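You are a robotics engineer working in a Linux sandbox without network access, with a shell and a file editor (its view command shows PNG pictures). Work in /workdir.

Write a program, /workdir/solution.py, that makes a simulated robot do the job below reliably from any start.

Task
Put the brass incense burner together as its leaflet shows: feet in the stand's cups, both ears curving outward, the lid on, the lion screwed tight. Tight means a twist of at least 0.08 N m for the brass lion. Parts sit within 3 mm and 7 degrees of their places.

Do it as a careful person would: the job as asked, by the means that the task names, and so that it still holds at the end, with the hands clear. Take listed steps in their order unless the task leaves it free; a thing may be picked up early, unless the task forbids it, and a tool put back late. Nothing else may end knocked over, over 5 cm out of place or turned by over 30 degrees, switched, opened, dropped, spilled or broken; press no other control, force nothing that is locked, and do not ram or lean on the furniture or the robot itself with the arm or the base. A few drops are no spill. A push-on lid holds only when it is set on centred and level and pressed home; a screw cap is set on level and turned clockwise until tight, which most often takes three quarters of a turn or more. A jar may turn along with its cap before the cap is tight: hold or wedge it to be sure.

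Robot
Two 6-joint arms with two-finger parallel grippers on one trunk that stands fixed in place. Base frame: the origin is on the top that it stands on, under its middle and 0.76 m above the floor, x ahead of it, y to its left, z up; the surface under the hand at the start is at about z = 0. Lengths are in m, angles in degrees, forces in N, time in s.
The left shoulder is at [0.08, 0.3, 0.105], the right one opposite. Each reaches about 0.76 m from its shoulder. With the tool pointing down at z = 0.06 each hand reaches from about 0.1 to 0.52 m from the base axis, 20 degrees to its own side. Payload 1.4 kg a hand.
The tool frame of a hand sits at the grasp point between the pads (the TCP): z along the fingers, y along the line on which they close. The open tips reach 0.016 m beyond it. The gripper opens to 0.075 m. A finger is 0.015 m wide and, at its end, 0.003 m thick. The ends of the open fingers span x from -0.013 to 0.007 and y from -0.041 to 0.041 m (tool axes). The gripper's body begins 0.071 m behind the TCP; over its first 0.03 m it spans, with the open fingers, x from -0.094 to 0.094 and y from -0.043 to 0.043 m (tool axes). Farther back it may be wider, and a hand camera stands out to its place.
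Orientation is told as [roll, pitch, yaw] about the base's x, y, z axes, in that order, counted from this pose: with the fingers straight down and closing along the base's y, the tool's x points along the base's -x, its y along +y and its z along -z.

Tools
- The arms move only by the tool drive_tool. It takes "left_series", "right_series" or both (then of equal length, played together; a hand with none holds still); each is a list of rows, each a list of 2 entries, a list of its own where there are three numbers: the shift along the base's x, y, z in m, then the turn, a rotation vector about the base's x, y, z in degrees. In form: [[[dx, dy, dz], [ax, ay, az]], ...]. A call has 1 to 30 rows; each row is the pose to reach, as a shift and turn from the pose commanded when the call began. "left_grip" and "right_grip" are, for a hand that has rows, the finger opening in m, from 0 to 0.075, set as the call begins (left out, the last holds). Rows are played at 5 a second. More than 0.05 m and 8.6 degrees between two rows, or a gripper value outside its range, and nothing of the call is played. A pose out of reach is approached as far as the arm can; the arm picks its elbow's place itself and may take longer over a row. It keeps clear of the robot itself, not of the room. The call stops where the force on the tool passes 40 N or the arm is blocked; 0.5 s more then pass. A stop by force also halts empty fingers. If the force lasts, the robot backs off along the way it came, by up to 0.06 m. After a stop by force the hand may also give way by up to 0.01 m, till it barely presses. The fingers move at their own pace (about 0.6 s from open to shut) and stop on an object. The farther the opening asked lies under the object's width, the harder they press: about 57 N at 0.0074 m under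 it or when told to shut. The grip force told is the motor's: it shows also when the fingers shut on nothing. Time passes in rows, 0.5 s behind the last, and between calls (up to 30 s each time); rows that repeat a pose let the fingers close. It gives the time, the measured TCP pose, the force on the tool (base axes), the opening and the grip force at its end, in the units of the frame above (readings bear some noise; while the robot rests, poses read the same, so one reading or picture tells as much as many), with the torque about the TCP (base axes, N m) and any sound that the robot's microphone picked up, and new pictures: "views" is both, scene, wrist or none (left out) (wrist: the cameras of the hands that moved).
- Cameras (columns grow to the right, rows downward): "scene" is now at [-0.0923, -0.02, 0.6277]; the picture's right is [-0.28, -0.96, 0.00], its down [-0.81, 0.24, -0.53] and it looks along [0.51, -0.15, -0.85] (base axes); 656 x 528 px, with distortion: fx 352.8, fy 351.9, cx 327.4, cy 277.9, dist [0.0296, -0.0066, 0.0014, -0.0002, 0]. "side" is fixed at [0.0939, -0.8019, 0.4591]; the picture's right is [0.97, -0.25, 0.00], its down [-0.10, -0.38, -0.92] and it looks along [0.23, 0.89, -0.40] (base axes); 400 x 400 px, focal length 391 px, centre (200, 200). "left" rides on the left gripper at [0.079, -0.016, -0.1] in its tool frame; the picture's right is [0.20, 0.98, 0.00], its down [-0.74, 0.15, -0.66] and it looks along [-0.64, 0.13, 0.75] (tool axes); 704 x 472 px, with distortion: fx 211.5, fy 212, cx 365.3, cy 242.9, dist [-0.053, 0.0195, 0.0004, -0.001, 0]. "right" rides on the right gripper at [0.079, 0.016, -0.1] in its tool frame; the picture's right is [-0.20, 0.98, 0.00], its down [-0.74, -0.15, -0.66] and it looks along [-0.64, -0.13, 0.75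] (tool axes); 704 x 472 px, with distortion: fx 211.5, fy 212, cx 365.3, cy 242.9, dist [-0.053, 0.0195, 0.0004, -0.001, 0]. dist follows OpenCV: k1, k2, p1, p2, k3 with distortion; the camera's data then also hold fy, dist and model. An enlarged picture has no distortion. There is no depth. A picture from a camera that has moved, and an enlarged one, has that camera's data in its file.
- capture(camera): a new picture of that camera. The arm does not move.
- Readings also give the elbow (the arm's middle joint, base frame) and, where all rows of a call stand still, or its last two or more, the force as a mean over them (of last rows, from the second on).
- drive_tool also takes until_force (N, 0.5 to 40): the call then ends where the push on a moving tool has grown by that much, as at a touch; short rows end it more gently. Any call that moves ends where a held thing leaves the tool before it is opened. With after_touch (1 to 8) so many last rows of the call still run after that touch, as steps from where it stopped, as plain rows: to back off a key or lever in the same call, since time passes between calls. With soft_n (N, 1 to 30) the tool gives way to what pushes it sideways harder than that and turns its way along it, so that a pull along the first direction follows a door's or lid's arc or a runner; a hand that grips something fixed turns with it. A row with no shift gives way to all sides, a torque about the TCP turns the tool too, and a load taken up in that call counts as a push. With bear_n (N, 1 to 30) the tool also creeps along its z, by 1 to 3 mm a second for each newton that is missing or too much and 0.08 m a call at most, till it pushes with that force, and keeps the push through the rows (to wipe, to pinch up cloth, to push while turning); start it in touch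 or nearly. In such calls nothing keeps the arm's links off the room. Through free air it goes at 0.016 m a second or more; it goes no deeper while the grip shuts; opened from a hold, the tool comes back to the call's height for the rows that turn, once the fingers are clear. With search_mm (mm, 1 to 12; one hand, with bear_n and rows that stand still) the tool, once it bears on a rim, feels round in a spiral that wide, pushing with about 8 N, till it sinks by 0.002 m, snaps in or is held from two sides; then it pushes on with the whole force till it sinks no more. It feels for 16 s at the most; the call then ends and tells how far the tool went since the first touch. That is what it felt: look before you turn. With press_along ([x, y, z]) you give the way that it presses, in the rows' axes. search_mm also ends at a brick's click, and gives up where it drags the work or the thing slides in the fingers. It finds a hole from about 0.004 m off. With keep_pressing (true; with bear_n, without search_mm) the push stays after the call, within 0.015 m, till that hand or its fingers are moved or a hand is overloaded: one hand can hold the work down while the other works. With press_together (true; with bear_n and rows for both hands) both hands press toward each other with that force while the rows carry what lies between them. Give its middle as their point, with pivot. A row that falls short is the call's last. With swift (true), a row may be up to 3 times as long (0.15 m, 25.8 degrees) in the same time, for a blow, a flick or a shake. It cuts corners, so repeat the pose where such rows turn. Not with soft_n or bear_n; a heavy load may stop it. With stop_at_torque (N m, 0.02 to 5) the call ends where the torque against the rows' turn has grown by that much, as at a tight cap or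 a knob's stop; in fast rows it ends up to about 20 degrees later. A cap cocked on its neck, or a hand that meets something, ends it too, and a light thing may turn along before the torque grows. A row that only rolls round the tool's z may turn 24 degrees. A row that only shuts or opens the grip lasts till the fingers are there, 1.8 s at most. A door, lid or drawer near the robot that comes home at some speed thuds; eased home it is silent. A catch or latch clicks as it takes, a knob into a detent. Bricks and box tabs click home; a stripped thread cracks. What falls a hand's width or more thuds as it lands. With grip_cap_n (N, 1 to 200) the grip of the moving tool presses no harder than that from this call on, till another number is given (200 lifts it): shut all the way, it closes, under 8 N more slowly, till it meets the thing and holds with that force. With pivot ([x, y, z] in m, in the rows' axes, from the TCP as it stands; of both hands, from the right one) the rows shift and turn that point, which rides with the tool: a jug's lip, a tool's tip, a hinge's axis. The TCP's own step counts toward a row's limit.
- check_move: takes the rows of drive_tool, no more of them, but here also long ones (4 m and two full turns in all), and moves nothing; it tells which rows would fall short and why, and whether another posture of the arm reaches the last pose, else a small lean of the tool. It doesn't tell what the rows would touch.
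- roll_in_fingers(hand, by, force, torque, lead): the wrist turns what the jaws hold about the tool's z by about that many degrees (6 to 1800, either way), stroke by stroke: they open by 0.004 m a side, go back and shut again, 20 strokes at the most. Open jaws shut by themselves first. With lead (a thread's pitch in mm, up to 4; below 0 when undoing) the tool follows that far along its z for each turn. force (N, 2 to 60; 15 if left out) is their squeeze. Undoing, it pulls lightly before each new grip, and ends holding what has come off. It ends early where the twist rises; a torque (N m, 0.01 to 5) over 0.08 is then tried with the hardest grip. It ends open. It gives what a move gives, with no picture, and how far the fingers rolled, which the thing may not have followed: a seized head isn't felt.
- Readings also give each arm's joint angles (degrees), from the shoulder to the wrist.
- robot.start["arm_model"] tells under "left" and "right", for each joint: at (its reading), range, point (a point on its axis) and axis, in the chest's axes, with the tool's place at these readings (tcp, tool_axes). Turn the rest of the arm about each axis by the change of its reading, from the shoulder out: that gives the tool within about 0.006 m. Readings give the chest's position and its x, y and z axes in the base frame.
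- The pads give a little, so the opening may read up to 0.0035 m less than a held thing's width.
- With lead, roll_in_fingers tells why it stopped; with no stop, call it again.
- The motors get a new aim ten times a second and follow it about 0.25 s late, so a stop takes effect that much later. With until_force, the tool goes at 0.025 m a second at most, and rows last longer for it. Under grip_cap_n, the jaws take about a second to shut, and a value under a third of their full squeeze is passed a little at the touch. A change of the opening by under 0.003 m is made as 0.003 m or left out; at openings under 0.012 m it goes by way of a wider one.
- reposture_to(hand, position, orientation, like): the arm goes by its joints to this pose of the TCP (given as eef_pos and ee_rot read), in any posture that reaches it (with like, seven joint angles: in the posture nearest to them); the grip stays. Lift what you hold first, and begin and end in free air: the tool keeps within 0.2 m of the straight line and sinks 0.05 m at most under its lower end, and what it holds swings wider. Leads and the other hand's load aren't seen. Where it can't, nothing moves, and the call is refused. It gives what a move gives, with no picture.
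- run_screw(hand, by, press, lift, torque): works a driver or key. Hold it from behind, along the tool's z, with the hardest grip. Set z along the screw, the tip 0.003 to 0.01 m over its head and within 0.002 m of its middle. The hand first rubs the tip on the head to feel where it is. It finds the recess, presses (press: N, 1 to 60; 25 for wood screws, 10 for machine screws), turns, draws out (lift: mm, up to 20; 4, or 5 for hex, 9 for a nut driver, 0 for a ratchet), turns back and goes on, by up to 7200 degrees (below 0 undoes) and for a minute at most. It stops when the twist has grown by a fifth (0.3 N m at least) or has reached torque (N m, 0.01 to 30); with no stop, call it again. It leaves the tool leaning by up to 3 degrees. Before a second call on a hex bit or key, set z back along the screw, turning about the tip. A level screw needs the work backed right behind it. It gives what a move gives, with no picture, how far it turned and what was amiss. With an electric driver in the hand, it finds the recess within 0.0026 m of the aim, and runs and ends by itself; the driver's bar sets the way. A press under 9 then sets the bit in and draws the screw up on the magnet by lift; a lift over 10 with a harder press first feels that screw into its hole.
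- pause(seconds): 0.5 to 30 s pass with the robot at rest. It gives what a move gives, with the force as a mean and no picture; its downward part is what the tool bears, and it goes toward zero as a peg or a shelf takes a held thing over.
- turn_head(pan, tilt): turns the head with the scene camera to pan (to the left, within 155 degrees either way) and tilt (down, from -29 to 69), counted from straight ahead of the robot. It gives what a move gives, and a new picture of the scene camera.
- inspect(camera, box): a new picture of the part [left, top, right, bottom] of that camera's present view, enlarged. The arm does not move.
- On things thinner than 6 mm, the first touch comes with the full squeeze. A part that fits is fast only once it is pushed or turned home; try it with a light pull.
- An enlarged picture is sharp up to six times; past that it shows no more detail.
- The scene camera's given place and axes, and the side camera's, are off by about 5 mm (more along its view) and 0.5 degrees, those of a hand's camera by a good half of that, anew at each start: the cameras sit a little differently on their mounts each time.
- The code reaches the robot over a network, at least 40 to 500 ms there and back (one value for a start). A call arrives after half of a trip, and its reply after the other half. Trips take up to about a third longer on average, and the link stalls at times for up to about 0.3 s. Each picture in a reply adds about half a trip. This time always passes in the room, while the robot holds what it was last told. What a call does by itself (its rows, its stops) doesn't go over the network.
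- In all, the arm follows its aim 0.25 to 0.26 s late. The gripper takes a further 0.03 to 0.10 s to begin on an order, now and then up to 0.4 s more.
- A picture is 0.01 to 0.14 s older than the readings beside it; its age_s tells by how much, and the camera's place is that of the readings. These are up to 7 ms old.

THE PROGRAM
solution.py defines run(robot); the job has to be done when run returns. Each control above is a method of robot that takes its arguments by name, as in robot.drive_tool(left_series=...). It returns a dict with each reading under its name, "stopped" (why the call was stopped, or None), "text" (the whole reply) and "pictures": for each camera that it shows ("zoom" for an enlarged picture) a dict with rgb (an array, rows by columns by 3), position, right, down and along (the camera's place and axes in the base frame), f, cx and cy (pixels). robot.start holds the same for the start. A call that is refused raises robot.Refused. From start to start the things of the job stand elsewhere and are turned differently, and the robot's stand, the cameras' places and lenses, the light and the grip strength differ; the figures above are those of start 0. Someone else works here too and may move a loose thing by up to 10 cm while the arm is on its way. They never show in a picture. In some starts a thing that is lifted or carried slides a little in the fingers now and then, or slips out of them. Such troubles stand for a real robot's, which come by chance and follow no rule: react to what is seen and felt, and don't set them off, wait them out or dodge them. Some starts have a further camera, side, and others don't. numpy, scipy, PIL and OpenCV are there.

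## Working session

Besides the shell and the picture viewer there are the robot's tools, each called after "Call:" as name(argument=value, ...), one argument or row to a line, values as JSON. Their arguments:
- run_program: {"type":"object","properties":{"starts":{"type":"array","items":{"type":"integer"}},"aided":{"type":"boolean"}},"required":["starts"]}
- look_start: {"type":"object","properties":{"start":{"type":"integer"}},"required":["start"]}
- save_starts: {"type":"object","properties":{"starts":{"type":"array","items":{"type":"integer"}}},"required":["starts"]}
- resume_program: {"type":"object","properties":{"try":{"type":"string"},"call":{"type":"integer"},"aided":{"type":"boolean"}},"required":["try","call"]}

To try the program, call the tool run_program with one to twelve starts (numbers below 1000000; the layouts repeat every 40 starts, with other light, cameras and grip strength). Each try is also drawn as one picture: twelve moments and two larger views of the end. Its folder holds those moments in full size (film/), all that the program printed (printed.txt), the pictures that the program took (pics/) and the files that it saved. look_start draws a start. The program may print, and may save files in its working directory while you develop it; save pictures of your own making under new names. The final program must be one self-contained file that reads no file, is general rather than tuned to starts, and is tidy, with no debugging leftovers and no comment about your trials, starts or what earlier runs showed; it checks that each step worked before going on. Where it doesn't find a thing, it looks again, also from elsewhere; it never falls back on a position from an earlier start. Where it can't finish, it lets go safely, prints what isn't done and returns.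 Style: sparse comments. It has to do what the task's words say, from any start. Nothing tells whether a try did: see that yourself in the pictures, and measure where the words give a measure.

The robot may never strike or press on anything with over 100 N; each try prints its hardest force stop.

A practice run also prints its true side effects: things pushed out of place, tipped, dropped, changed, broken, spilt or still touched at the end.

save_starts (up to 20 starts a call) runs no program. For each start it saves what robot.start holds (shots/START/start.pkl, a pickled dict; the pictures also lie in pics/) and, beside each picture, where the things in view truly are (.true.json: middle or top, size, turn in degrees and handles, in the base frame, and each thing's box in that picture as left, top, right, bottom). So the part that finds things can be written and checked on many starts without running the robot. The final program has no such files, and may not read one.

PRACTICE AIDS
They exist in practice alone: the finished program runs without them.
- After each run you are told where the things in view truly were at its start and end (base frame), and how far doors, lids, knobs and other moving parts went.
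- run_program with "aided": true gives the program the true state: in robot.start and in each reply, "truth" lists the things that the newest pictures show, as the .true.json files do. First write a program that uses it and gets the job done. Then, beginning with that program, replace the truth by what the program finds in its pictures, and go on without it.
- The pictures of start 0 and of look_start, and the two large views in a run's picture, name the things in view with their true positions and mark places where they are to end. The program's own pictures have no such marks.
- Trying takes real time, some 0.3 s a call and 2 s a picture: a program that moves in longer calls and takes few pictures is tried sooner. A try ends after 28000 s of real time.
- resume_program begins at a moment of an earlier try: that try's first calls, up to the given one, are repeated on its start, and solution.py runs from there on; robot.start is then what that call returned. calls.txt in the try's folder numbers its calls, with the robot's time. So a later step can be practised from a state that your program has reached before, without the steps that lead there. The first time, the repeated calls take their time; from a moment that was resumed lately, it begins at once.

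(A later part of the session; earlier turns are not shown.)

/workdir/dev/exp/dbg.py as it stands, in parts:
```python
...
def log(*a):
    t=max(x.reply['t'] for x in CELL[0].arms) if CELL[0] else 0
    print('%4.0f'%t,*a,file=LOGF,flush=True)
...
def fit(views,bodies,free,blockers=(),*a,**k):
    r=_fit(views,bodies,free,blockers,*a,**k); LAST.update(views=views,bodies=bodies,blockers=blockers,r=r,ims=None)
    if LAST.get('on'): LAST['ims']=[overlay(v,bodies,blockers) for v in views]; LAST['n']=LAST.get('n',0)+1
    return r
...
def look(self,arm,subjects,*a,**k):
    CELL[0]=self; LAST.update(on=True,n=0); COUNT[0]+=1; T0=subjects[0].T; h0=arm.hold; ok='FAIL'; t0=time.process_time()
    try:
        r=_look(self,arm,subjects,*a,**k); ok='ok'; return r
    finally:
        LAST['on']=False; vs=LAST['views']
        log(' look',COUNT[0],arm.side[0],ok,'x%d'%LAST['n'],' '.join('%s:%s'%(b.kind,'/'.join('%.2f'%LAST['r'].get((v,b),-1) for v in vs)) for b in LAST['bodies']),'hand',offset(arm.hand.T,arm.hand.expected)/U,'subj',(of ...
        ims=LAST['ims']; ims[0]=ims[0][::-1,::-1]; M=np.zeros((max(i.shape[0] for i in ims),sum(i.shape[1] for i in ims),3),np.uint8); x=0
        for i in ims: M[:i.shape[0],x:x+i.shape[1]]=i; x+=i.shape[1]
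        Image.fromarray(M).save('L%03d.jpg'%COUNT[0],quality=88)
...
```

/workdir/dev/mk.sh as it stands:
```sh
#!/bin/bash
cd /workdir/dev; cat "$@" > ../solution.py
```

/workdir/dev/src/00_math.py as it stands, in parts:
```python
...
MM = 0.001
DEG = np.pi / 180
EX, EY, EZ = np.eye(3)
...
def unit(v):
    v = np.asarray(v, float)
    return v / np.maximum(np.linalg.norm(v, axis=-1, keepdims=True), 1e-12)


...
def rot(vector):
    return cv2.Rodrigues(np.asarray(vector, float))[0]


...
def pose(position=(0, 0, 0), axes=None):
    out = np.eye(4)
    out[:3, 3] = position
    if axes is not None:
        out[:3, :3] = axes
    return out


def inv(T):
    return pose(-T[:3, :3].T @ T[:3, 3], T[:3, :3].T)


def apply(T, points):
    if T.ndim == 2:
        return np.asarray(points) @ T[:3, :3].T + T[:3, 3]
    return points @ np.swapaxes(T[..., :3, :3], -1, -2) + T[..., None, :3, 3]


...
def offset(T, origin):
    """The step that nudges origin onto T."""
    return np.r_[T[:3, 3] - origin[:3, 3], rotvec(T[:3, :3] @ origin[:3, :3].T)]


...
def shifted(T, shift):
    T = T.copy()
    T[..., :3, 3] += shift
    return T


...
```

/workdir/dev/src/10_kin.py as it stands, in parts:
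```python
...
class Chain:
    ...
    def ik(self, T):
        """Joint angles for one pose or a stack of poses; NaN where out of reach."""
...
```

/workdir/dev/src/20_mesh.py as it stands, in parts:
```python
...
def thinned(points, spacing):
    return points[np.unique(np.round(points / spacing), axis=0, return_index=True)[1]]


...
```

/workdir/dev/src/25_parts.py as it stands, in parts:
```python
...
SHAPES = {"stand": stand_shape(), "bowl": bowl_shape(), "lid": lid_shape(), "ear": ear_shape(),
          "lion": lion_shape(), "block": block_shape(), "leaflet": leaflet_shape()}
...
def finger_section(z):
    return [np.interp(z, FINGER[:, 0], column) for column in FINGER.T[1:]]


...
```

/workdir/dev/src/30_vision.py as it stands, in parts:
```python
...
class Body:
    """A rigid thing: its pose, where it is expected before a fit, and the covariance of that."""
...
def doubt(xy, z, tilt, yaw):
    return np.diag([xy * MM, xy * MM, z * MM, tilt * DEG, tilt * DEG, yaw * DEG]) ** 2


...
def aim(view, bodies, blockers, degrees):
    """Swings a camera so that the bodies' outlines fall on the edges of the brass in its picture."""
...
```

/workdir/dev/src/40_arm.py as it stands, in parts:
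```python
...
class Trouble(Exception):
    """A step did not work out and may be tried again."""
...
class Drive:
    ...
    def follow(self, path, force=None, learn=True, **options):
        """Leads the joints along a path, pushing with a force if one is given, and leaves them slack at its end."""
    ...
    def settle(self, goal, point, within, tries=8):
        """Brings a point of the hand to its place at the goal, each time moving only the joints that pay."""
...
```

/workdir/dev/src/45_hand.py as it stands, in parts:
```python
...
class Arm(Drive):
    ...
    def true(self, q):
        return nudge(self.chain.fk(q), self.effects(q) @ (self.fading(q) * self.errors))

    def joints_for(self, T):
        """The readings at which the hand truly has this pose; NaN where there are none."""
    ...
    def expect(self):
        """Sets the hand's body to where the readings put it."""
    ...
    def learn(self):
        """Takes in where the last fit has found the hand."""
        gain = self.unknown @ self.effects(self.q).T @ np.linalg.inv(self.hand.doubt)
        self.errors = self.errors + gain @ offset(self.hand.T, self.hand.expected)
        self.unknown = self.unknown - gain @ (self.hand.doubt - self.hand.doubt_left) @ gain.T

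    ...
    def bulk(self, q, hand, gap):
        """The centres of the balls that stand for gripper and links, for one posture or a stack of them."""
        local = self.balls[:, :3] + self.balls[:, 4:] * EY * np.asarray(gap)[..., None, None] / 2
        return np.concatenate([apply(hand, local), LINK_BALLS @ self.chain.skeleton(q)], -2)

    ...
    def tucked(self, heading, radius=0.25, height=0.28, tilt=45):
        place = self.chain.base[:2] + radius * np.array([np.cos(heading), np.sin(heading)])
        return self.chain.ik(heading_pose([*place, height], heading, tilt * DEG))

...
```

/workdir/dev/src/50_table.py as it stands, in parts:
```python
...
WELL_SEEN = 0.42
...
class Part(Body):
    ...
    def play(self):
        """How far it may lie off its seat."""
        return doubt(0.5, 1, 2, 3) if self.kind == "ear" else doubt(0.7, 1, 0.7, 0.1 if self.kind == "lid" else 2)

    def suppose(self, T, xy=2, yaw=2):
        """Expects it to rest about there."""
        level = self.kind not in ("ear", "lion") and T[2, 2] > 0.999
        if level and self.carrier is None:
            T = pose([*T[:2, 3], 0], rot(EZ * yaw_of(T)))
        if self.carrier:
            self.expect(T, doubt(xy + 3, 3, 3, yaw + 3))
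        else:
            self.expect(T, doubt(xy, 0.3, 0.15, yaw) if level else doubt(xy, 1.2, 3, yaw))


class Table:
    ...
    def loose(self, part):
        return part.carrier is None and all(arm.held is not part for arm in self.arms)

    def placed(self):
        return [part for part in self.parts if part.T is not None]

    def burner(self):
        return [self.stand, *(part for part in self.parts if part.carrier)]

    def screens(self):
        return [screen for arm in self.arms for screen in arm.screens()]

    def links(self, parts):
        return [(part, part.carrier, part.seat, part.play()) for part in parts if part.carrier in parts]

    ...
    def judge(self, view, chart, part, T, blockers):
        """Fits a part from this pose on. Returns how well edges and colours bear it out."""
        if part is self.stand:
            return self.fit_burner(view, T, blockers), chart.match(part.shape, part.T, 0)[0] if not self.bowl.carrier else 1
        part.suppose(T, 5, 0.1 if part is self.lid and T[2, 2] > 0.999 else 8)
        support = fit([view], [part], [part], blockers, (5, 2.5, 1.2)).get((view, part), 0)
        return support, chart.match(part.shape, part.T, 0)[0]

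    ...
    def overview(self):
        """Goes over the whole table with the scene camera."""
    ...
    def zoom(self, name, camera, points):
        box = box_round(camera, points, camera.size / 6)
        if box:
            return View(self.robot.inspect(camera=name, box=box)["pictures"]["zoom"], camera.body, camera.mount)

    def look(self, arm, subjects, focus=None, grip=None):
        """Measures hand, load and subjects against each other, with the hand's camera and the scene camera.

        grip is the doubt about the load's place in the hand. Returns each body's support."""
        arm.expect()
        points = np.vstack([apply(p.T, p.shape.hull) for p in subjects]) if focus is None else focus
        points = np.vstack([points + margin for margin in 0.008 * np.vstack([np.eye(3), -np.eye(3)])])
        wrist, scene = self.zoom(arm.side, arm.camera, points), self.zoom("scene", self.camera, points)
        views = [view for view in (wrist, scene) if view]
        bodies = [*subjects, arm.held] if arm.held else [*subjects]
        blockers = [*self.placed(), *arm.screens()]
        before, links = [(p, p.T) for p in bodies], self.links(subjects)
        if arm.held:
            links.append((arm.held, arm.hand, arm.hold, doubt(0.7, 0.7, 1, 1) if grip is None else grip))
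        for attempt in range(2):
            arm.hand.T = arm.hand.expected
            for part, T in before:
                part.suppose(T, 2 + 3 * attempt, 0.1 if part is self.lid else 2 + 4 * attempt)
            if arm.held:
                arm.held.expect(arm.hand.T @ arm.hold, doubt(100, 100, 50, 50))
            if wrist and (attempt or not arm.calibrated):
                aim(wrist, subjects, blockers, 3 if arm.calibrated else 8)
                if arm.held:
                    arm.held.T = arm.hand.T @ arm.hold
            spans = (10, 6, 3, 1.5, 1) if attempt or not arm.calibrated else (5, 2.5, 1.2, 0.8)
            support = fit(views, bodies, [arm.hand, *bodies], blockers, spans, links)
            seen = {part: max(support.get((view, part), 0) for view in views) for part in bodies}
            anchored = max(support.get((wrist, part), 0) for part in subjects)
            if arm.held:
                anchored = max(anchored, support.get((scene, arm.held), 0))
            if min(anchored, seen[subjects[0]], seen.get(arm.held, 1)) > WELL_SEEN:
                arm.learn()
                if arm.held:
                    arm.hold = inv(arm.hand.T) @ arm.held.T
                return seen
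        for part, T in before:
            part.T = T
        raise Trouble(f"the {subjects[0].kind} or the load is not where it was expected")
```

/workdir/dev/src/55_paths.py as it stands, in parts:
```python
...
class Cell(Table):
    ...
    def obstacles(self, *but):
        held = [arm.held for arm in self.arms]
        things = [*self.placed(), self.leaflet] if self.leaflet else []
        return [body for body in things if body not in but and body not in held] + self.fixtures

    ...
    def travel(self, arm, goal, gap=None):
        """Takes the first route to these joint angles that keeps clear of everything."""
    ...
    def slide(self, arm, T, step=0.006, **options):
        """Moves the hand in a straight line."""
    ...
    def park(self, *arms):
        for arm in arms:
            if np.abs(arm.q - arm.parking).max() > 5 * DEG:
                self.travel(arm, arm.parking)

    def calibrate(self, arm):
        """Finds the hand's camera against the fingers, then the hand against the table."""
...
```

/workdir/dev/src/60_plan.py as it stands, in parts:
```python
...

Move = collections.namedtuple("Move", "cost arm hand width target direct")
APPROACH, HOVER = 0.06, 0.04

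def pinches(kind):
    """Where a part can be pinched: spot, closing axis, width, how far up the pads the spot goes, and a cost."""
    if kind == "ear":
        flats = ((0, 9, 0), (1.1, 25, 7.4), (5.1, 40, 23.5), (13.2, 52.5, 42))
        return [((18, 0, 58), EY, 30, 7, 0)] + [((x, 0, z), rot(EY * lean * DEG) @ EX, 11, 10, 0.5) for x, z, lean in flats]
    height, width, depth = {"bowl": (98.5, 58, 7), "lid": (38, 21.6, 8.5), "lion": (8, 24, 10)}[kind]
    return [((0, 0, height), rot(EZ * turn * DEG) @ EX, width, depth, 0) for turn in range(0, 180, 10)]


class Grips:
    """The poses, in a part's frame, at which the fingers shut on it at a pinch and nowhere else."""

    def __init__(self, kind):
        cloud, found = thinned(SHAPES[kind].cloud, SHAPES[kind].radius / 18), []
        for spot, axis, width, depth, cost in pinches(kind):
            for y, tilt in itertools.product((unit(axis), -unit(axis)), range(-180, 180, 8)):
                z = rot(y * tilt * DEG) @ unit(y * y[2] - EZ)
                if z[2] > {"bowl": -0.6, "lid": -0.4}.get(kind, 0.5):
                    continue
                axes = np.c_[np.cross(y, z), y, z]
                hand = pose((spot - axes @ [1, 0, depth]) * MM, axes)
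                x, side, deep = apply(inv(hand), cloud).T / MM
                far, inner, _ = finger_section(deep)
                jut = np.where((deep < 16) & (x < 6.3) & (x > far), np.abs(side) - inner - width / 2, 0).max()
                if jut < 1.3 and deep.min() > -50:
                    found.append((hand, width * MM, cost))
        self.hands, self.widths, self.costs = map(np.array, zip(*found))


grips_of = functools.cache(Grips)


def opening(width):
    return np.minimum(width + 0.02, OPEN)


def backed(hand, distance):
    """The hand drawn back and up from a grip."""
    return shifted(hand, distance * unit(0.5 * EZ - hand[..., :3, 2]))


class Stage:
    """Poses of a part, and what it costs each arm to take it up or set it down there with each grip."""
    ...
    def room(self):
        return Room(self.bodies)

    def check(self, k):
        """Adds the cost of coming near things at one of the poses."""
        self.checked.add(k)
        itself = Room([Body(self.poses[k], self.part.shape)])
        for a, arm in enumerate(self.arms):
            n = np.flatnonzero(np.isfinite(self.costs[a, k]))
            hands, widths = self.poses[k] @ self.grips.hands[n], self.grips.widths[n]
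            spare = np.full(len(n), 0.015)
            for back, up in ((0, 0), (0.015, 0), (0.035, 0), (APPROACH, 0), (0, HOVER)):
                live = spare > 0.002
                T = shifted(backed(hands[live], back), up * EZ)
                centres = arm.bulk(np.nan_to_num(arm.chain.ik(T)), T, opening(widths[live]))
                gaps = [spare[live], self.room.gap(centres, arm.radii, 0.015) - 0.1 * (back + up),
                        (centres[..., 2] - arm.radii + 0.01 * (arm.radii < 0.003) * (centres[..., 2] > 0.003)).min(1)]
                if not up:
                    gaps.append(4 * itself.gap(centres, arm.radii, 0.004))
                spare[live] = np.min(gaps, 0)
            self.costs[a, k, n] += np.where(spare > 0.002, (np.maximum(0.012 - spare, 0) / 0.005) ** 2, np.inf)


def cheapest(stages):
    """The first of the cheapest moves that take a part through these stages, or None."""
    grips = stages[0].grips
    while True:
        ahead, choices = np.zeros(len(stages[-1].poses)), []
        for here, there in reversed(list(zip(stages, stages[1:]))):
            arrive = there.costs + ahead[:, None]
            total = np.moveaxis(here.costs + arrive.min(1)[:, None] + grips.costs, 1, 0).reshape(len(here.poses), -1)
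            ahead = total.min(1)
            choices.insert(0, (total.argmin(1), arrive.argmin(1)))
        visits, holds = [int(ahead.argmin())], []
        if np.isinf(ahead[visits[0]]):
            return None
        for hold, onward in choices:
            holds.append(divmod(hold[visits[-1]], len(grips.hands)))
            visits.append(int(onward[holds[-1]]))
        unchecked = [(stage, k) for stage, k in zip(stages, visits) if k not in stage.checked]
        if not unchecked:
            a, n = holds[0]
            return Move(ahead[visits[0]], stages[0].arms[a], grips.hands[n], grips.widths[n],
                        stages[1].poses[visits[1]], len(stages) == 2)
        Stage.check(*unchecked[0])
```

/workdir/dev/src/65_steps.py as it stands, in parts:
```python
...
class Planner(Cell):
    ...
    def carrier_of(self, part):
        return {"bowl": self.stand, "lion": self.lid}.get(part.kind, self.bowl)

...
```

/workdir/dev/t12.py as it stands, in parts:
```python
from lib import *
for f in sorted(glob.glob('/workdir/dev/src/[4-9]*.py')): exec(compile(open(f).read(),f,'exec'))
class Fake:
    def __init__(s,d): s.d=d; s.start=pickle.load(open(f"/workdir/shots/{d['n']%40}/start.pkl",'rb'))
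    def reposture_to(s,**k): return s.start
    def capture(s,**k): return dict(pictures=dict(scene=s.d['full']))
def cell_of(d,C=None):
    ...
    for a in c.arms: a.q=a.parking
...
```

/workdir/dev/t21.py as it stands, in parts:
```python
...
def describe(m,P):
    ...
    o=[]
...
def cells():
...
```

```bash
cd /workdir/dev; python - <<'E'
s=open('src/60_plan.py').read()
a=s.index('def pinches'); b=s.index('def backed')
s=s[:a]+'''def pinches(kind):
    """Where a part can be pinched: spot, closing axis, width, opening, how far up the pads it goes, cost."""
    if kind == "ear":
        flats = ((0, 9, 0), (1.1, 25, 7.4), (5.1, 40, 23.5), (13.2, 52.5, 42))
        return ([((18, 0, 58), EY, 30, 50, 7, 0), ((20.5, 0, 56.8), EY, 30, 50, 10.5, 0.6)]
                + [((x, 0, z), rot(EY * lean * DEG) @ EX, 11, 36, 10, 1) for x, z, lean in flats])
    height, *rest = {"bowl": (98.5, 58, 75, 7), "lid": (38, 21.6, 44, 8.5), "lion": (8, 24, 56, 10)}[kind]
    return [((0, 0, height), rot(EZ * turn * DEG) @ EX, *rest, 0) for turn in range(0, 180, 10)]


class Grips:
    """The poses, in a part's frame, at which the fingers shut on it at a pinch and nowhere else."""

    def __init__(self, kind):
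        cloud, found = thinned(SHAPES[kind].cloud, SHAPES[kind].radius / 18), []
        for spot, axis, width, opening, depth, cost in pinches(kind):
            for y, tilt in itertools.product((unit(axis), -unit(axis)), range(-180, 180, 8)):
                z = rot(y * tilt * DEG) @ unit(y * y[2] - EZ)
                if z[2] > {"bowl": -0.6, "lid": -0.4, "lion": 0.2}.get(kind, 0.6):
                    continue
                axes = np.c_[np.cross(y, z), y, z]
                hand = pose((spot - axes @ [1, 0, depth]) * MM, axes)
                x, side, deep = apply(inv(hand), cloud).T / MM
                far, inner, _ = finger_section(deep)
                jut = np.where((deep < 16) & (x < 6.3) & (x > far), np.abs(side) - inner - width / 2, 0).max()
                if jut < (3 if width == 11 else 1.3) and deep.min() > -50:
                    found.append((hand, width * MM, opening * MM, cost + max(jut - 1.3, 0)))
        self.hands, self.widths, self.openings, self.costs = map(np.array, zip(*found))


grips_of = functools.cache(Grips)


'''+s[b:]
s=s.replace("hands, widths = self.poses[k] @ self.grips.hands[n], self.grips.widths[n]","hands, openings = self.poses[k] @ self.grips.hands[n], self.grips.openings[n]").replace("opening(widths[live])","openings[live]")
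s=s.replace('"cost arm hand width target direct"','"cost arm hand width opening target direct"').replace("grips.widths[n],\n","grips.widths[n], grips.openings[n],\n")
open('src/60_plan.py','w').write(s)
E
python t21.py 2>&1 | grep -v -e bowl -e 'lid d'
```

```text
lid 576 [(np.float64(0.0216), np.int64(576))] 0.2s
ear 229 [(np.float64(0.03), np.int64(126)), (np.float64(0.011), np.int64(103))] 0.1s
lion 326 [(np.float64(0.024), np.int64(326))] 0.3s
== start 0 stand [ 0.24 -0.03]
   ear d [-0.06 -0.99 -0.09] NONE 41.6s
   ear d [ 0.04 -0.01 -1.  ] 0.9 r w30 direct | tilt   34 j456   31   91    3 -> tilt   36 j456   48   75  -21 0.2s
   lion d [-0.96  0.28  0.09] NONE 1.9s
== start 1 stand [0.33 0.04]
   ear d [-0.04 -1.   -0.09] 4.6 r w11 direct | tilt   15 j456   42   79  -43 -> tilt   99 j456  -83  113  -28 0.4s
   ear d [ 0.04 -0.01 -1.  ] 6.5 r w30 via [ 0.17 -0.23] d[ 0.93 -0.   -0.38] | tilt   66 j456  -12   64  -12 -> tilt    0 j456   51   90   -4 4.7s
   ear d [ 0.93 -0.   -0.38] 1.6 l w30 direct | tilt  -32 j456   58   59   99 -> tilt   36 j456   47   88   -3 5.1s
   lion d [-0.93  0.36  0.05] NONE 1.3s
== start 10 stand [0.33 0.04]
   ear d [ 0.03 -0.01 -1.  ] 6.6 r w30 via [ 0.19 -0.18] d[ 0.93 -0.   -0.38] | tilt   58 j456    9   51  -29 -> tilt   -8 j456   59   90    2 3.7s
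   ear d [ 0.93 -0.   -0.38] 1.5 l w30 direct | tilt  -16 j456   62   74   98 -> tilt   52 j456   20   89   -1 3.8s
   ear d [ 0.04 -0.01 -1.  ] NONE 12.4s
   lion d [-0.95  0.27  0.12] NONE 1.6s
== start 13 stand [0.34 0.04]
   ear d [ 0.04 -0.01 -1.  ] 6.5 r w30 via [ 0.16 -0.15] d[ 0.93 -0.   -0.38] | tilt   66 j456  -10   49  -22 -> tilt    0 j456   51   90   11 6.4s
   ear d [ 0.93 -0.   -0.38] 1.4 l w30 direct | tilt  -24 j456   52   66   96 -> tilt   44 j456   34   88   -2 6.7s
   ear d [-0.04 -0.99 -0.09] 9.5 l w11 via [ 0.17 -0.06] d[-0.03 -1.   -0.09] | tilt   41 j456   28  127   63 -> tilt   41 j456    6   73  -19 7.3s
   ear d [-0.03 -1.   -0.09] 3.4 r w11 direct | tilt   15 j456   41   80  -43 -> tilt   99 j456  -83  109  -27 7.6s
   lion d [-0.95  0.29  0.12] NONE 1.7s
== start 18 stand [ 0.34 -0.03]
   ear d [-0.92 -0.    0.39] NONE 26.3s
   ear d [ 0.03 -0.   -1.  ] NONE 27.5s
   lion d [-0.95  0.3   0.12] NONE 1.2s
== start 20 stand [ 0.33 -0.03]
   ear d [-0.03 -1.   -0.08] 13.5 r w11 via [ 0.31 -0.24] d[-0.03 -1.   -0.09] | tilt   17 j456   52   75  -50 -> tilt   17 j456   46  106   75 11.0s
   ear d [-0.03 -1.   -0.09] 7.3 r w11 direct | tilt    7 j456   51   83  -74 -> tilt   92 j456  -69  107   -8 22.3s
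   ear d [-0.06 -0.99 -0.08] NONE 1.3s
   lion d [-0.95  0.28  0.12] NONE 1.5s
== start 22 stand [ 0.34 -0.04]
   ear d [-0.93 -0.01  0.38] NONE 1.4s
   ear d [ 0.04 -0.   -1.  ] NONE 19.1s
   lion d [-0.95  0.28  0.12] NONE 1.8s
== start 23 stand [0.22 0.07]
   ear d [ 0.03 -0.01 -1.  ] 0.9 r w30 direct | tilt   50 j456   11   87   -2 -> tilt   52 j456   37  127   37 0.2s
   ear d [ 0.04 -0.01 -1.  ] NONE 39.8s
   lion d [-0.   -0.01 -1.  ] 4.6 l w24 direct | tilt  -36 j456   62  125  -69 -> tilt  -36 j456   67   56  109 0.3s
== start 28 stand [0.3  0.08]
   ear d [-0.03 -1.   -0.08] NONE 30.9s
   ear d [-0.05 -1.   -0.09] NONE 16.7s
   lion d [-0.95  0.29  0.11] NONE 1.6s
== start 4 stand [ 0.33 -0.04]
   ear d [-0.03 -1.   -0.09] 11.2 l w11 via [ 0.27 -0.21] d[-0.03 -1.   -0.09] | tilt   39 j456   13   68  -29 -> tilt   39 j456   31  103   18 12.4s
   ear d [-0.03 -1.   -0.09] 5.1 r w11 direct | tilt    7 j456   50   97   75 -> tilt   92 j456  -69  105   -8 26.7s
   ear d [ 0.04 -0.01 -1.  ] 11.1 r w30 via [ 0.32 -0.24] d[ 0.93 -0.   -0.38] | tilt   74 j456  -32   62   -8 -> tilt    8 j456   48   95   41 19.6s
   ear d [ 0.93 -0.   -0.38] 6.1 r w30 via [0.22 0.22] d[ 0.93 -0.   -0.38] | tilt   40 j456   21  122   48 -> tilt   40 j456   29   86   -5 22.1s
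   ear d [ 0.93 -0.   -0.38] 1.2 l w30 direct | tilt  -32 j456   59   66   45 -> tilt   36 j456   53   93    5 22.4s
   lion d [-0.96  0.28  0.07] NONE 1.2s
== start 8 stand [ 0.17 -0.1 ]
   ear d [ 0.03 -0.01 -1.  ] 1.0 r w30 direct | tilt   26 j456   48   79  -23 -> tilt   28 j456   58   98   14 0.3s
   ear d [-0.04 -1.   -0.09] NONE 26.8s
   lion d [-0.    0.01 -1.  ] 4.9 l w24 direct | tilt  -36 j456   39   56  114 -> tilt  -36 j456   62   57  115 0.3s
```

```bash
cd /workdir/dev; cat > t23.py <<'E'
from t21 import *
g=grips_of('lion')
for n,c in cells():
    if n not in (0,1): continue
    p=c.lion; st=Stage(c.arms,p,[p.T],c.obstacles(p)); print(p.T[:3,3],p.T[:3,2])
    for a,arm in enumerate(c.arms):
        for i in np.flatnonzero(np.isfinite(st.costs[a,0])):
            H=p.T@g.hands[i]; C=arm.bulk(arm.chain.ik(H),H,g.openings[i]); low=C[:,2]-arm.radii
            if low.min()>-.004: print(a,'axis',g.hands[i][:3,1],'z',g.hands[i][:3,2],'low %.1f r %.1f'%(low.min()/MM,arm.radii[low.argmin()]/MM),'room %.1f'%(st.room.gap(C,arm.radii)/MM))
E
python t23.py | head -40; python - <<'E'
import sys; sys.path.insert(0,'/workdir/dev')
from t21 import *
g=grips_of('lion')
import collections
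T=collections.defaultdict(list)
for H in g.hands:
    T[int(round(np.arctan2(H[1,1],H[0,1])/DEG))].append(int(round(np.sign(-H[2,0])*np.arccos(-H[2,2])/DEG)))
for k in sorted(T): print(k,sorted(T[k]))
E
```

```text
[ 0.48 -0.12  0.01] [-0.59  0.8  -0.09]
0 axis [0. 1. 0.] z [-0.87  0.   -0.5 ] low -2.3 r 1.6 room -3.9
[ 0.21 -0.05  0.01] [ 0.11  0.99 -0.05]
0 axis [0. 1. 0.] z [-0.97  0.   -0.24] low -3.8 r 1.6 room 5.1
0 axis [0. 1. 0.] z [-0.99  0.   -0.1 ] low -3.5 r 1.6 room 5.0
-180 [-100, -92, -84, -76, -68, -60, -52, -44, -36, -28, -20, -12, -4, 4, 12, 20, 28, 36, 44, 52, 60, 68, 76, 84, 92, 100]
-170 [-100, -92, -84, -76, -68, -60, -52, -44, -36, -28, -20, -12, -4, 4, 12, 20, 28, 36, 44, 52, 60, 68, 76, 84, 92, 100]
-160 [-100, -92, -84, -76, -68, -60, -52, -44, -36, -28, -20, -12, -4, 4, 12, 20, 28, 36, 44, 52, 60, 68, 76, 84, 92, 100]
-150 [-52, -44, -36, -28, -20, -12, 92, 100]
-90 [-100, -92, -84, -76, -68]
-30 [-100, -92, -84, -76, -68, -60, -52, -44, -36, -28, 52, 60, 68, 76, 84, 92, 100]
-20 [-100, -92, -84, -76, -68, -60, -52, -44, -36, -28, -20, -12, -4, 4, 12, 20, 28, 44, 52, 60, 68, 76, 84, 92, 100]
-10 [-100, -92, -84, -76, -68, -60, -52, -44, -36, -28, -20, -12, -4, 4, 12, 20, 28, 36, 44, 52, 60, 68, 76, 84, 92, 100]
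0 [-100, -92, -84, -76, -68, -60, -52, -44, -36, -28, -20, -12, -4, 4, 12, 20, 28, 36, 44, 52, 60, 68, 76, 84, 92, 100]
10 [-100, -92, -84, -76, -68, -60, -52, -44, -36, -28, -20, -12, -4, 4, 12, 20, 28, 36, 44, 52, 60, 68, 76, 84, 92, 100]
20 [-100, -92, -84, -76, -68, -60, -52, -44, -36, -28, -20, -12, -4, 4, 12, 20, 28, 44, 52, 60, 68, 76, 84, 92, 100]
30 [-100, -92, -84, -76, -68, -60, -52, -44, -36, -28, 52, 60, 68, 76]
90 [-100, -92, -84, -76, -68, -60]
100 [-92, -84, -76, -68]
150 [-100, -92, -84, -76, -68, -60, -52, -44, -36, -28, -20, -12, -4, 92, 100]
160 [-100, -92, -84, -76, -68, -60, -52, -44, -36, -28, -20, -12, -4, 4, 12, 20, 28, 36, 44, 52, 68, 76, 84, 92, 100]
170 [-100, -92, -84, -76, -68, -60, -52, -44, -36, -28, -20, -12, -4, 4, 12, 20, 28, 36, 44, 52, 60, 68, 76, 84, 92, 100]
```

```bash
cd /workdir/dev; python - <<'E'
s=open('src/60_plan.py').read()
a=s.index('    height, *rest = {'); b=s.index('class Grips')
s=s[:a]+'''    rings = {"bowl": [(98.5, 58, 75, 7)], "lid": [(38, 21.6, 44, 8.5)], "lion": [(9.5, 24, 56, 10), (4, 24, 56, 10)]}
    return [((0, 0, height), rot(EZ * turn * DEG) @ EX, *rest, 0)
            for height, *rest in rings[kind] for turn in range(0, 180, 12)]


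'''+s[b:]
open('src/60_plan.py','w').write(s)
E
cat > t24.py <<'E'
from t21 import *
g=grips_of('lion'); print(len(g.hands))
T=collections.defaultdict(list)
for H in g.hands:
    if apply(H,np.array([1,0,10])*MM)[2]<.006 and abs(H[1,1])>.6: T[int(round(np.arctan2(H[1,1],H[0,1])/DEG))].append(int(round(np.sign(-H[2,0])*np.arccos(-H[2,2])/DEG)))
for k in sorted(T): print(k,sorted(T[k]))
tilt=np.sign(-g.hands[:,2,0])*np.arccos(-g.hands[:,2,2])/DEG
for n,c in cells():
    p=c.lion; st=Stage(c.arms,p,[p.T],c.obstacles(p)); st.check(0); ok=np.isfinite(st.costs[:,0])
    print('== start',n,'pick',[sorted(set(tilt[o].round().astype(int).tolist())) for o in ok])
    for seat in SEATS['bowl']:
        B=c.stand.T@seat; L=B@SEATS['lid'][0]; ob=[c.stand,Body(B,SHAPES['bowl']),c.leaflet,*c.fixtures,Body(L,SHAPES['lid'])]+[Body(B@s,SHAPES['ear']) for s in SEATS['ear']]
        en=Stage(c.arms,p,[L@s for s in SEATS['lion']],ob); t0=time.time()
        m=cheapest([st,en]); print('    ',describe(m,p.T),'%.1fs'%(time.time()-t0),end=' ')
        for k in range(0,36,3): 
            if k not in en.checked: en.check(k)
        ok2=np.isfinite(en.costs[:,::3]).any(1)&(np.abs(g.hands[:,1,1])>.8); print([sorted(set(tilt[o].round().astype(int).tolist())) for o in ok2])
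E
python t24.py
```

```text
643
-132 [-100, -92, -84, -76, -68, -60, -52, -44]
-120 [-100, -92, -84, -76, -68, 100]
-108 [-100, -92, -84, 76, 84, 92, 100]
-96 [-100, -92, -84, -76, -68, -60, -52, -44, 84, 92, 100]
-84 [-100, -92, -84, -76, -68, -60, -52, -44, 84, 92, 100]
-72 [-100, -92, -84, -76, -68, -60, -52, -44]
-60 [-100, -92, -84, -76, -68]
-48 [-100, -92, -84, -76, 92, 100]
48 [-100, -92, -84, -76, 92, 100]
60 [-100, -92, -84, -76, -68, -60]
72 [-100, -92, -84, -76, -68, -60, -52, -44, -36]
84 [-100, -92, -84, -76, -68, -60, -52, -44, 92, 100]
96 [-100, -92, -84, -76, -68, -60, -52, -44, 84, 92, 100]
108 [-100, -92, -84, -76, 84, 92, 100]
120 [-100, -92, -84, -76, -68, -60]
132 [-100, -92, -84, -76, -68, -60, -52]
== start 0 pick [[-60], [-84, -76, -68, 76, 84, 92, 100]]
     2.8 r w24 direct | tilt  -19 j456   60  109  -89 -> tilt   76 j456   21   19  -45 0.3s [[-44, -36, 76, 84, 92, 100], [-68, -60, -52, -44, 76, 84, 92]]
     2.1 l w24 direct | tilt   35 j456   36   86   -9 -> tilt  -60 j456   46   31  105 0.2s [[-76, -68, -60, -52, -44, -36, 76, 84, 92], [76, 84, 92]]
     2.8 r w24 direct | tilt  -19 j456   60  109  -89 -> tilt   76 j456   21   19  -45 0.3s [[-44, -36, 76], [76]]
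== start 1 pick [[-92, -84, -76, -68], [84, 92, 100]]
     4.4 r w24 direct | tilt   -9 j456   65   90  -21 -> tilt   84 j456  -32  145    9 1.2s [[-76, -68, -60, -52, -44, -36, 76, 84, 92, 100], [-60, -52, -44, -36, 76, 84, 92]]
     4.0 r w24 direct | tilt   -3 j456   57   87  -22 -> tilt   92 j456  -56   52    2 1.0s [[-76, -68, -60, -52, -44, -36, 76, 84, 92, 100], [-68, -60, -52, -44, -36, 76, 84, 92, 100]]
     3.9 r w24 direct | tilt    8 j456   49   84  -23 -> tilt  100 j456  -76   68    4 0.9s [[-76, -68, -60, -52, -44, -36, 76, 84], [-36, 76, 84, 92, 100]]
== start 10 pick [[92, 100], [-84, -76, 92, 100]]
     3.1 l w24 direct | tilt   -5 j456   61   86   30 -> tilt   92 j456  -56  143   -3 2.5s [[-76, -68, -60, -52, -44, -36, 76, 84, 92, 100], [-60, -52, -44, -36, 76, 84, 92]]
     2.3 r w24 direct | tilt    4 j456   56   93  102 -> tilt  100 j456  -79   49    9 0.6s [[-76, -68, -60, -52, -44, -36, 76, 84, 92, 100], [-76, -68, -60, -52, -44, -36, 76, 84, 92, 100]]
     1.8 r w24 direct | tilt    4 j456   56   93  102 -> tilt  100 j456  -76  114   -4 0.8s [[-76, -68, -60, -52, -44, -36, 76, 84], [-44, -36, 76, 84, 92, 100]]
== start 13 pick [[76, 84, 92, 100], [-100, -92, -84, -76, -68, 76, 84, 92, 100]]
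     1.4 r w24 direct | tilt  -21 j456   61   70   84 -> tilt   76 j456  -18  124   10 1.5s [[-76, -68, -60, -52, -44, -36, 76, 84, 92, 100], [-68, -60, -52, -44, -36, 76, 84, 92]]
     1.4 r w24 direct | tilt  -21 j456   61   70   84 -> tilt   76 j456  -16   51  -11 1.1s [[-76, -68, -60, -52, -44, -36, 76, 84, 92, 100], [-76, -68, -60, -52, -44, -36, 76, 84, 92, 100]]
     1.4 r w24 direct | tilt  -21 j456   61   70   84 -> tilt   76 j456  -18  124   10 1.2s [[-76, -68, -60, -52, -44, -36, 76, 84], [-36, 76, 84, 92, 100]]
== start 18 pick [[], [-76, -68, -60, -52, 76, 84]]
     1.9 r w24 direct | tilt  -21 j456   45   69   89 -> tilt   76 j456   -6  145   21 0.9s [[-68, -60, -52, -44, 76, 84, 92, 100], [-76, -68, -60, -52, -44, 76, 84, 92, 100]]
     1.9 r w24 direct | tilt  -21 j456   45   69   89 -> tilt   76 j456   -6  145   21 1.3s [[-60, -52, -44, 76, 84, 92, 100], [-76, -68, -60, -52, -44, 76, 84, 92]]
     1.9 r w24 direct | tilt  -21 j456   45   69   89 -> tilt   76 j456   -6  145   21 1.6s [[-68, -60, -52, -44, 76, 84, 92], [76, 84, 92, 100]]
== start 20 pick [[100], [-100, -92, -84, -76, -68, -60, -52, 76, 84]]
     1.2 l w24 direct | tilt    4 j456   60   89    6 -> tilt  100 j456  -78  120   -6 0.8s [[-60, -52, -44, 76, 84, 92, 100], [-68, -60, -52, -44, 76, 84, 92, 100]]
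     1.3 l w24 direct | tilt    4 j456   60   89    6 -> tilt  100 j456  -79   54    7 0.8s [[-60, -52, -44, 76, 84, 92, 100], [-76, -68, -60, -52, -44, 76, 84, 92, 100]]
     2.5 r w24 direct | tilt  -21 j456   41   70  106 -> tilt   76 j456   -5  146   22 2.6s [[-68, -60, -52, -44, 76, 84, 92], [76, 84, 92, 100]]
== start 22 pick [[], [-60, -52, 76, 84]]
     2.1 r w24 direct | tilt   45 j456   27   49  -61 -> tilt  -52 j456   55  141 -102 0.3s [[-60, -52, -44, 76, 84, 92, 100], [-76, -68, -60, -52, -44, 76, 84, 92, 100]]
     2.3 r w24 direct | tilt   45 j456   27   49  -61 -> tilt  -52 j456   51   39  107 0.4s [[-60, -52, -44, 76, 84, 92, 100], [-76, -68, -60, -52, -44, 76, 84, 92]]
     2.8 r w24 direct | tilt  -21 j456   39   70  110 -> tilt   76 j456   -6  145   21 1.4s [[-68, -60, -52, -44, 76, 84, 92], [-44, 76, 84, 92, 100]]
== start 23 pick [[-36, -28, -20, -12, -4, 4, 12, 20, 28, 36, 44], [-4, 4, 12, 20, 28, 36, 44]]
     0.9 r w24 direct | tilt   44 j456   -3  100   10 -> tilt   44 j456   36   89   -1 1.1s [[-68, -60, -52], [-76, -68, -60, -52, -44, -36, 76, 84, 92, 100]]
     0.9 r w24 direct | tilt   44 j456   -3  100   10 -> tilt   44 j456   36   89   -1 1.6s [[-68, -60, -52], [-44, -36, 76, 84, 92, 100]]
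     0.9 r w24 direct | tilt   44 j456   -3  100   10 -> tilt   44 j456   36   89   -1 1.2s [[], [-44, -36, 76, 84]]
== start 28 pick [[-100, -92, -84, -76, -68, -60], [-100, -92, -84, -76, 100]]
     NONE 1.5s [[-60, -52, -44, -36, 76, 84, 92], [76, 84]]
     1.9 r w24 direct | tilt    4 j456   65   86  -84 -> tilt  100 j456  -80   44   10 1.1s [[-68, -60, -52, -44, -36, 76, 84, 92], [-68, -60, -52, -44, 76, 84, 92, 100]]
     1.6 r w24 direct | tilt    4 j456   65   86  -84 -> tilt  100 j456  -76   75    3 0.7s [[-60, -52, -44, -36, 76, 84], [-44, 76, 84, 92, 100]]
== start 4 pick [[-92, -84, -76, -68], [-84, -76, -68, -60, -52, 76, 84, 92]]
     2.2 r w24 direct | tilt   34 j456   49  121   64 -> tilt  -60 j456   50  149 -102 0.7s [[-60, -52, -44, 76, 84, 92, 100], [-76, -68, -60, -52, -44, 76, 84, 92, 100]]
     2.5 r w24 direct | tilt   34 j456   49  121   64 -> tilt  -60 j456   63   30   89 0.8s [[-60, -52, -44, 76, 84, 92, 100], [-68, -60, -52, -44, 76, 84, 92]]
     2.9 l w24 direct | tilt   26 j456   32  101   20 -> tilt  -68 j456   51   22   99 0.7s [[-68, -60, -52, -44, 76, 84, 92], [-44, 76, 84, 92, 100]]
== start 8 pick [[-28, -20, -12, 20, 28, 36], [-36, -28, -20, -12, -4, 4, 12, 20, 28]]
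     1.0 l w24 direct | tilt   36 j456   46   59  -54 -> tilt   36 j456   49   91    1 1.1s [[-44, 76, 84, 92, 100], []]
     1.0 l w24 direct | tilt   36 j456   46   59  -54 -> tilt   36 j456   49   91    1 1.0s [[-76, -68, -60, -52, -44, 76, 84, 92, 100], []]
     1.0 l w24 direct | tilt   36 j456   46   59  -54 -> tilt   36 j456   49   91    1 0.7s [[-76, -68, -60, -52, -44, 76, 84], []]
```

```bash
cd /workdir/dev; python - <<'E'
s=open('src/50_table.py').read()
a=s.index('    def look(')
s=s[:a]+'''    def look(self, arm, subjects, focus=None, grip=None):
        """Measures hand, load and subjects against each other, with the hand's camera and the scene camera.

        grip is the doubt about the load's place in the hand."""
        for each in self.arms:
            each.expect()
        bodies = [*subjects, arm.held] if arm.held else [*subjects]
        points = np.vstack([apply(p.T, p.shape.hull) for p in bodies]) if focus is None else focus
        points = np.vstack([points + margin for margin in 0.008 * np.vstack([np.eye(3), -np.eye(3)])])
        wrist, scene = self.zoom(arm.side, arm.camera, points), self.zoom("scene", self.camera, points)
        views = [view for view in (wrist, scene) if view]
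        blockers, before = [*self.placed(), *self.screens()], [(p, p.T) for p in bodies]
        for attempt in range(2):
            arm.hand.T, links = arm.hand.expected, self.links(subjects)
            for part, T in before:
                part.suppose(T, 2 + 3 * attempt, 2 + 4 * attempt)
                if not self.loose(part) and not part.carrier:
                    part.expect(T, doubt(100, 100, 50, 50) if part is arm.held else doubt(4, 4, 2, 2))
            if arm.held:
                slack = doubt(0.7, 0.7, 1, 1) if grip is None else grip
                links.append((arm.held, arm.hand, arm.hold, slack + attempt * doubt(3, 3, 8, 8)))
            if wrist and not arm.held and (attempt or not arm.calibrated):
                aim(wrist, subjects, blockers, 3 if arm.calibrated else 8)
            spans = (10, 6, 3, 1.5, 1) if attempt or not arm.calibrated else (5, 2.5, 1.2, 0.8)
            support = fit(views, bodies, [arm.hand, *bodies], blockers, spans, links)
            seen = [max(support.get((view, part), 0) for view in views) for part in (bodies[0], bodies[-1 if arm.held else 0])]
            tied = [support.get((wrist, part), 0) for part in subjects] + [support.get((scene, arm.held), 0)]
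            if min(seen) > WELL_SEEN and (not subjects or max(tied) > WELL_SEEN):
                arm.learn()
                if arm.held:
                    arm.hold = inv(arm.hand.T) @ arm.held.T
                return
        for part, T in before:
            part.T = T
        raise Trouble(f"the {bodies[0].kind} is not where it was expected")
'''
s=s.replace('''        level = self.kind not in ("ear", "lion") and T[2, 2] > 0.999
''','''        level = self.kind not in ("ear", "lion") and T[2, 2] > 0.999
        yaw = 0.1 if self.kind == "lid" else yaw
''').replace("part.suppose(T, 5, 0.1 if part is self.lid and T[2, 2] > 0.999 else 8)","part.suppose(T, 5, 8)")
s=s.replace('''        yaw = 0.1 if self.kind == "lid" else yaw
''','''        yaw = 0.1 if level and self.kind == "lid" else yaw
''')
open('src/50_table.py','w').write(s)
s=open('exp/dbg.py').read()
s=s.replace("T0=subjects[0].T;","S0=(subjects or [arm.held])[0]; T0=S0.T;").replace("offset(subjects[0].T,T0)","offset(S0.T,T0)")
s+='''
def true_of(reply,name): return [t for t in reply.get('truth',[]) if name in t['name']]
'''
open('exp/dbg.py','w').write(s)
E
cat > src/70_handle.py <<'E'


# ---------------------------------------------------------------- taking and setting down

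PAD = np.array([1, 0, 8]) * MM
# How deep each part goes into its seat, and how far below its origin it first meets it.
DEPTH = {"bowl": 0.008, "ear": 0.017, "lid": 0.007, "lion": 0.0075}
TIP = {"bowl": 0, "ear": -0.017, "lid": 0, "lion": 0}


class Hands(Planner):
    """Takes parts up and sets them down."""

    def grasp(self, arm, part, move):
        """Brings the open fingers round a part and shuts them."""
        near = [part, *(p for p in (self.block,) if p.sure and np.linalg.norm(p.middle - part.middle) < 0.07)]
        self.travel(arm, arm.joints_for(backed(part.T @ move.hand, APPROACH)), move.opening)
        self.look(arm, near)
        self.slide(arm, backed(part.T @ move.hand, 0.025))
        self.look(arm, near)
        arm.settle(self.slide(arm, part.T @ move.hand, 0.004), PAD, 1.2 * MM, 4)
        arm.play([arm.aim] * 2, grip=0)
        if not -0.005 < arm.gap - move.width < 0.004:
            raise Trouble(f"the fingers missed the {part.kind}")
        arm.held, arm.hold = part, inv(move.hand)

    def pick(self, arm, part, move):
        self.grasp(arm, part, move)
        self.slide(arm, shifted(arm.true(arm.q), HOVER * EZ), 0.004, learn=False)
        self.look(arm, [], grip=doubt(1.5, 1.5, 3, 3))

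    def release(self, arm, opening):
        arm.expect()
        arm.play([arm.aim] * 2, grip=opening)
        arm.held = None
        self.slide(arm, backed(arm.true(arm.q), APPROACH))

    def align(self, arm, carrier, seat, height):
        """Holds the load this high over its seat, by sight."""
        part, tip = arm.held, TIP[arm.held.kind] * EZ
        subjects = [carrier, *(p for p in self.burner() if p is not carrier)]
        for _ in range(5):
            self.look(arm, subjects, np.vstack([apply(p.T, p.shape.hull) for p in (part, carrier)]))
            goal = shifted(carrier.T @ seat, height * EZ)
            miss = apply(goal, tip) - apply(part.T, tip)
            log('   align',miss/MM,offset(goal,part.T)[3:]/DEG)
            if np.hypot(*miss[:2]) < 0.8 * MM and abs(miss[2]) < 2 * MM and np.linalg.norm(offset(goal, part.T)[3:]) < 1.5 * DEG:
                return
            q = arm.joints_for(goal @ inv(arm.hold))
            if np.linalg.norm(miss) > 3 * MM:
                self.slide(arm, goal @ inv(arm.hold))
            arm.settle(q, apply(arm.hold, tip), 0.6 * MM, 4)

    def seat(self, arm, seat, opening):
        part = arm.held
        carrier, depth = self.carrier_of(part), DEPTH[part.kind]
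        self.travel(arm, arm.joints_for(shifted(carrier.T @ seat, HOVER * EZ) @ inv(arm.hold)))
        self.align(arm, carrier, seat, depth + 0.005)
        goal = carrier.T @ seat
        for height in (*np.arange(depth, 0, -0.004), 0, -0.002, -0.004):
            self.slide(arm, shifted(goal, height * EZ) @ inv(arm.hold), 0.002, learn=False)
            log('   lower %.1f'%(height/MM),offset(arm.true(arm.q)@arm.hold,goal)/U,'F',arm.reply[arm.side+'_ft_force'],arm.reply.get('sound'))
        self.look(arm, [carrier, *(p for p in self.burner() if p is not carrier)])
        log('   seated',offset(part.T,carrier.T@seat)/U)
        self.release(arm, opening)
        part.carrier, part.seat = carrier, seat
        self.look(arm, [part, *(p for p in self.burner() if p is not part)])
        log('   after',offset(part.T,carrier.T@seat)/U)
E
cat > exp/e7.py <<'E'
def run(robot):
    c=Hands(robot)
    for a in c.arms:
        a.follow([a.tucked(0),a.parking])
    c.overview()
    for a in c.arms: c.calibrate(a); c.park(a)
    ob=c.obstacles(c.bowl,*c.ears); starts=[Stage(c.arms,e,[e.T],c.obstacles(e,c.bowl)) for e in c.ears]; sc=[]
    for seat in SEATS['bowl']:
        B=c.stand.T@seat; ends=[Stage(c.arms,c.ears[0],[B@s],ob+[Body(B,SHAPES['bowl'])]) for s in SEATS['ear']]
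        M=[[(lambda m:m.cost if m else 20)(cheapest([s,e])) for e in ends] for s in starts]
        sc+=[(M[0][0]+M[1][1],seat,(0,1)),(M[0][1]+M[1][0],seat,(1,0))]; log(M)
    _,bs,order=min(sc,key=lambda s:s[0])
    for part,seats in ((c.bowl,[bs]),(c.ears[0],[SEATS['ear'][order[0]]]),(c.ears[1],[SEATS['ear'][order[1]]]),(c.lid,SEATS['lid']),(c.lion,SEATS['lion'])):
        for k in range(3):
            car=c.carrier_of(part); goals=[car.T@s for s in seats]; ob=c.obstacles(part)
            m=cheapest([Stage(c.arms,part,[part.T],ob),Stage(c.arms,part,goals,ob)])
            if m is None: log('no plan',part.kind); break
            log('==',part.kind,m.arm.side,m.cost)
            seat=seats[int(np.argmin([np.abs(g-m.target).sum() for g in goals]))]
            c.park(*[a for a in c.arms if a is not m.arm])
            try: c.pick(m.arm,part,m)
            except Trouble as e:
                log('trouble',e)
                if m.arm.held: raise
                c.park(m.arm); c.overview(); continue
            c.seat(m.arm,seat,m.opening); break
    c.park(*c.arms)
E
./mk.sh src/[0-7]*.py exp/dbg.py exp/e7.py
```

```text
(no output)
```

Call:
run_program(
  starts=[23],
  aided=true,
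)

```text
start 23: the program ran to its end; ended at 317 s after 181 calls; force stops 0; side effects: none; picture: runs/015_start23/film.png
truly, at the start (base frame, m): burner stand middle [0.216, 0.079, 0.017], turned 140.0 degrees; burner bowl middle [0.382, -0.088, 0.052], turned -42.0 degrees; burner lid middle [0.262, 0.221, 0.025], turned -85.0 degrees; burner ear middle [0.47, 0.033, 0.053], turned 34.0 degrees; burner ear middle [0.509, -0.025, 0.053], turned 34.0 degrees; brass lion middle [0.289, 0.003, 0.023], turned -35.0 degrees; burner leaflet middle [0.487, 0.218, 0.133], turned -45.0 degrees; wooden ear block middle [0.477, -0.004, 0.014], turned -56.0 degrees; sweets box leaflet middle [0.602, 0.432, 0.133], turned 135.0 degrees; dining chair middle [0.491, -0.207, -0.342], turned -132.0 degrees
truly, at the end (base frame, m): burner stand middle [0.216, 0.079, 0.017], turned 140.0 degrees; burner bowl middle [0.216, 0.08, 0.078], turned -100.0 degrees; burner lid middle [0.217, 0.081, 0.148], turned -6.0 degrees; burner ear middle [0.463, 0.029, 0.053], turned 34.0 degrees; burner ear middle [0.228, 0.152, 0.128], turned 80.0 degrees; brass lion middle [0.218, 0.082, 0.192], turned -33.0 degrees; burner leaflet middle [0.487, 0.218, 0.133], turned -45.0 degrees
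```

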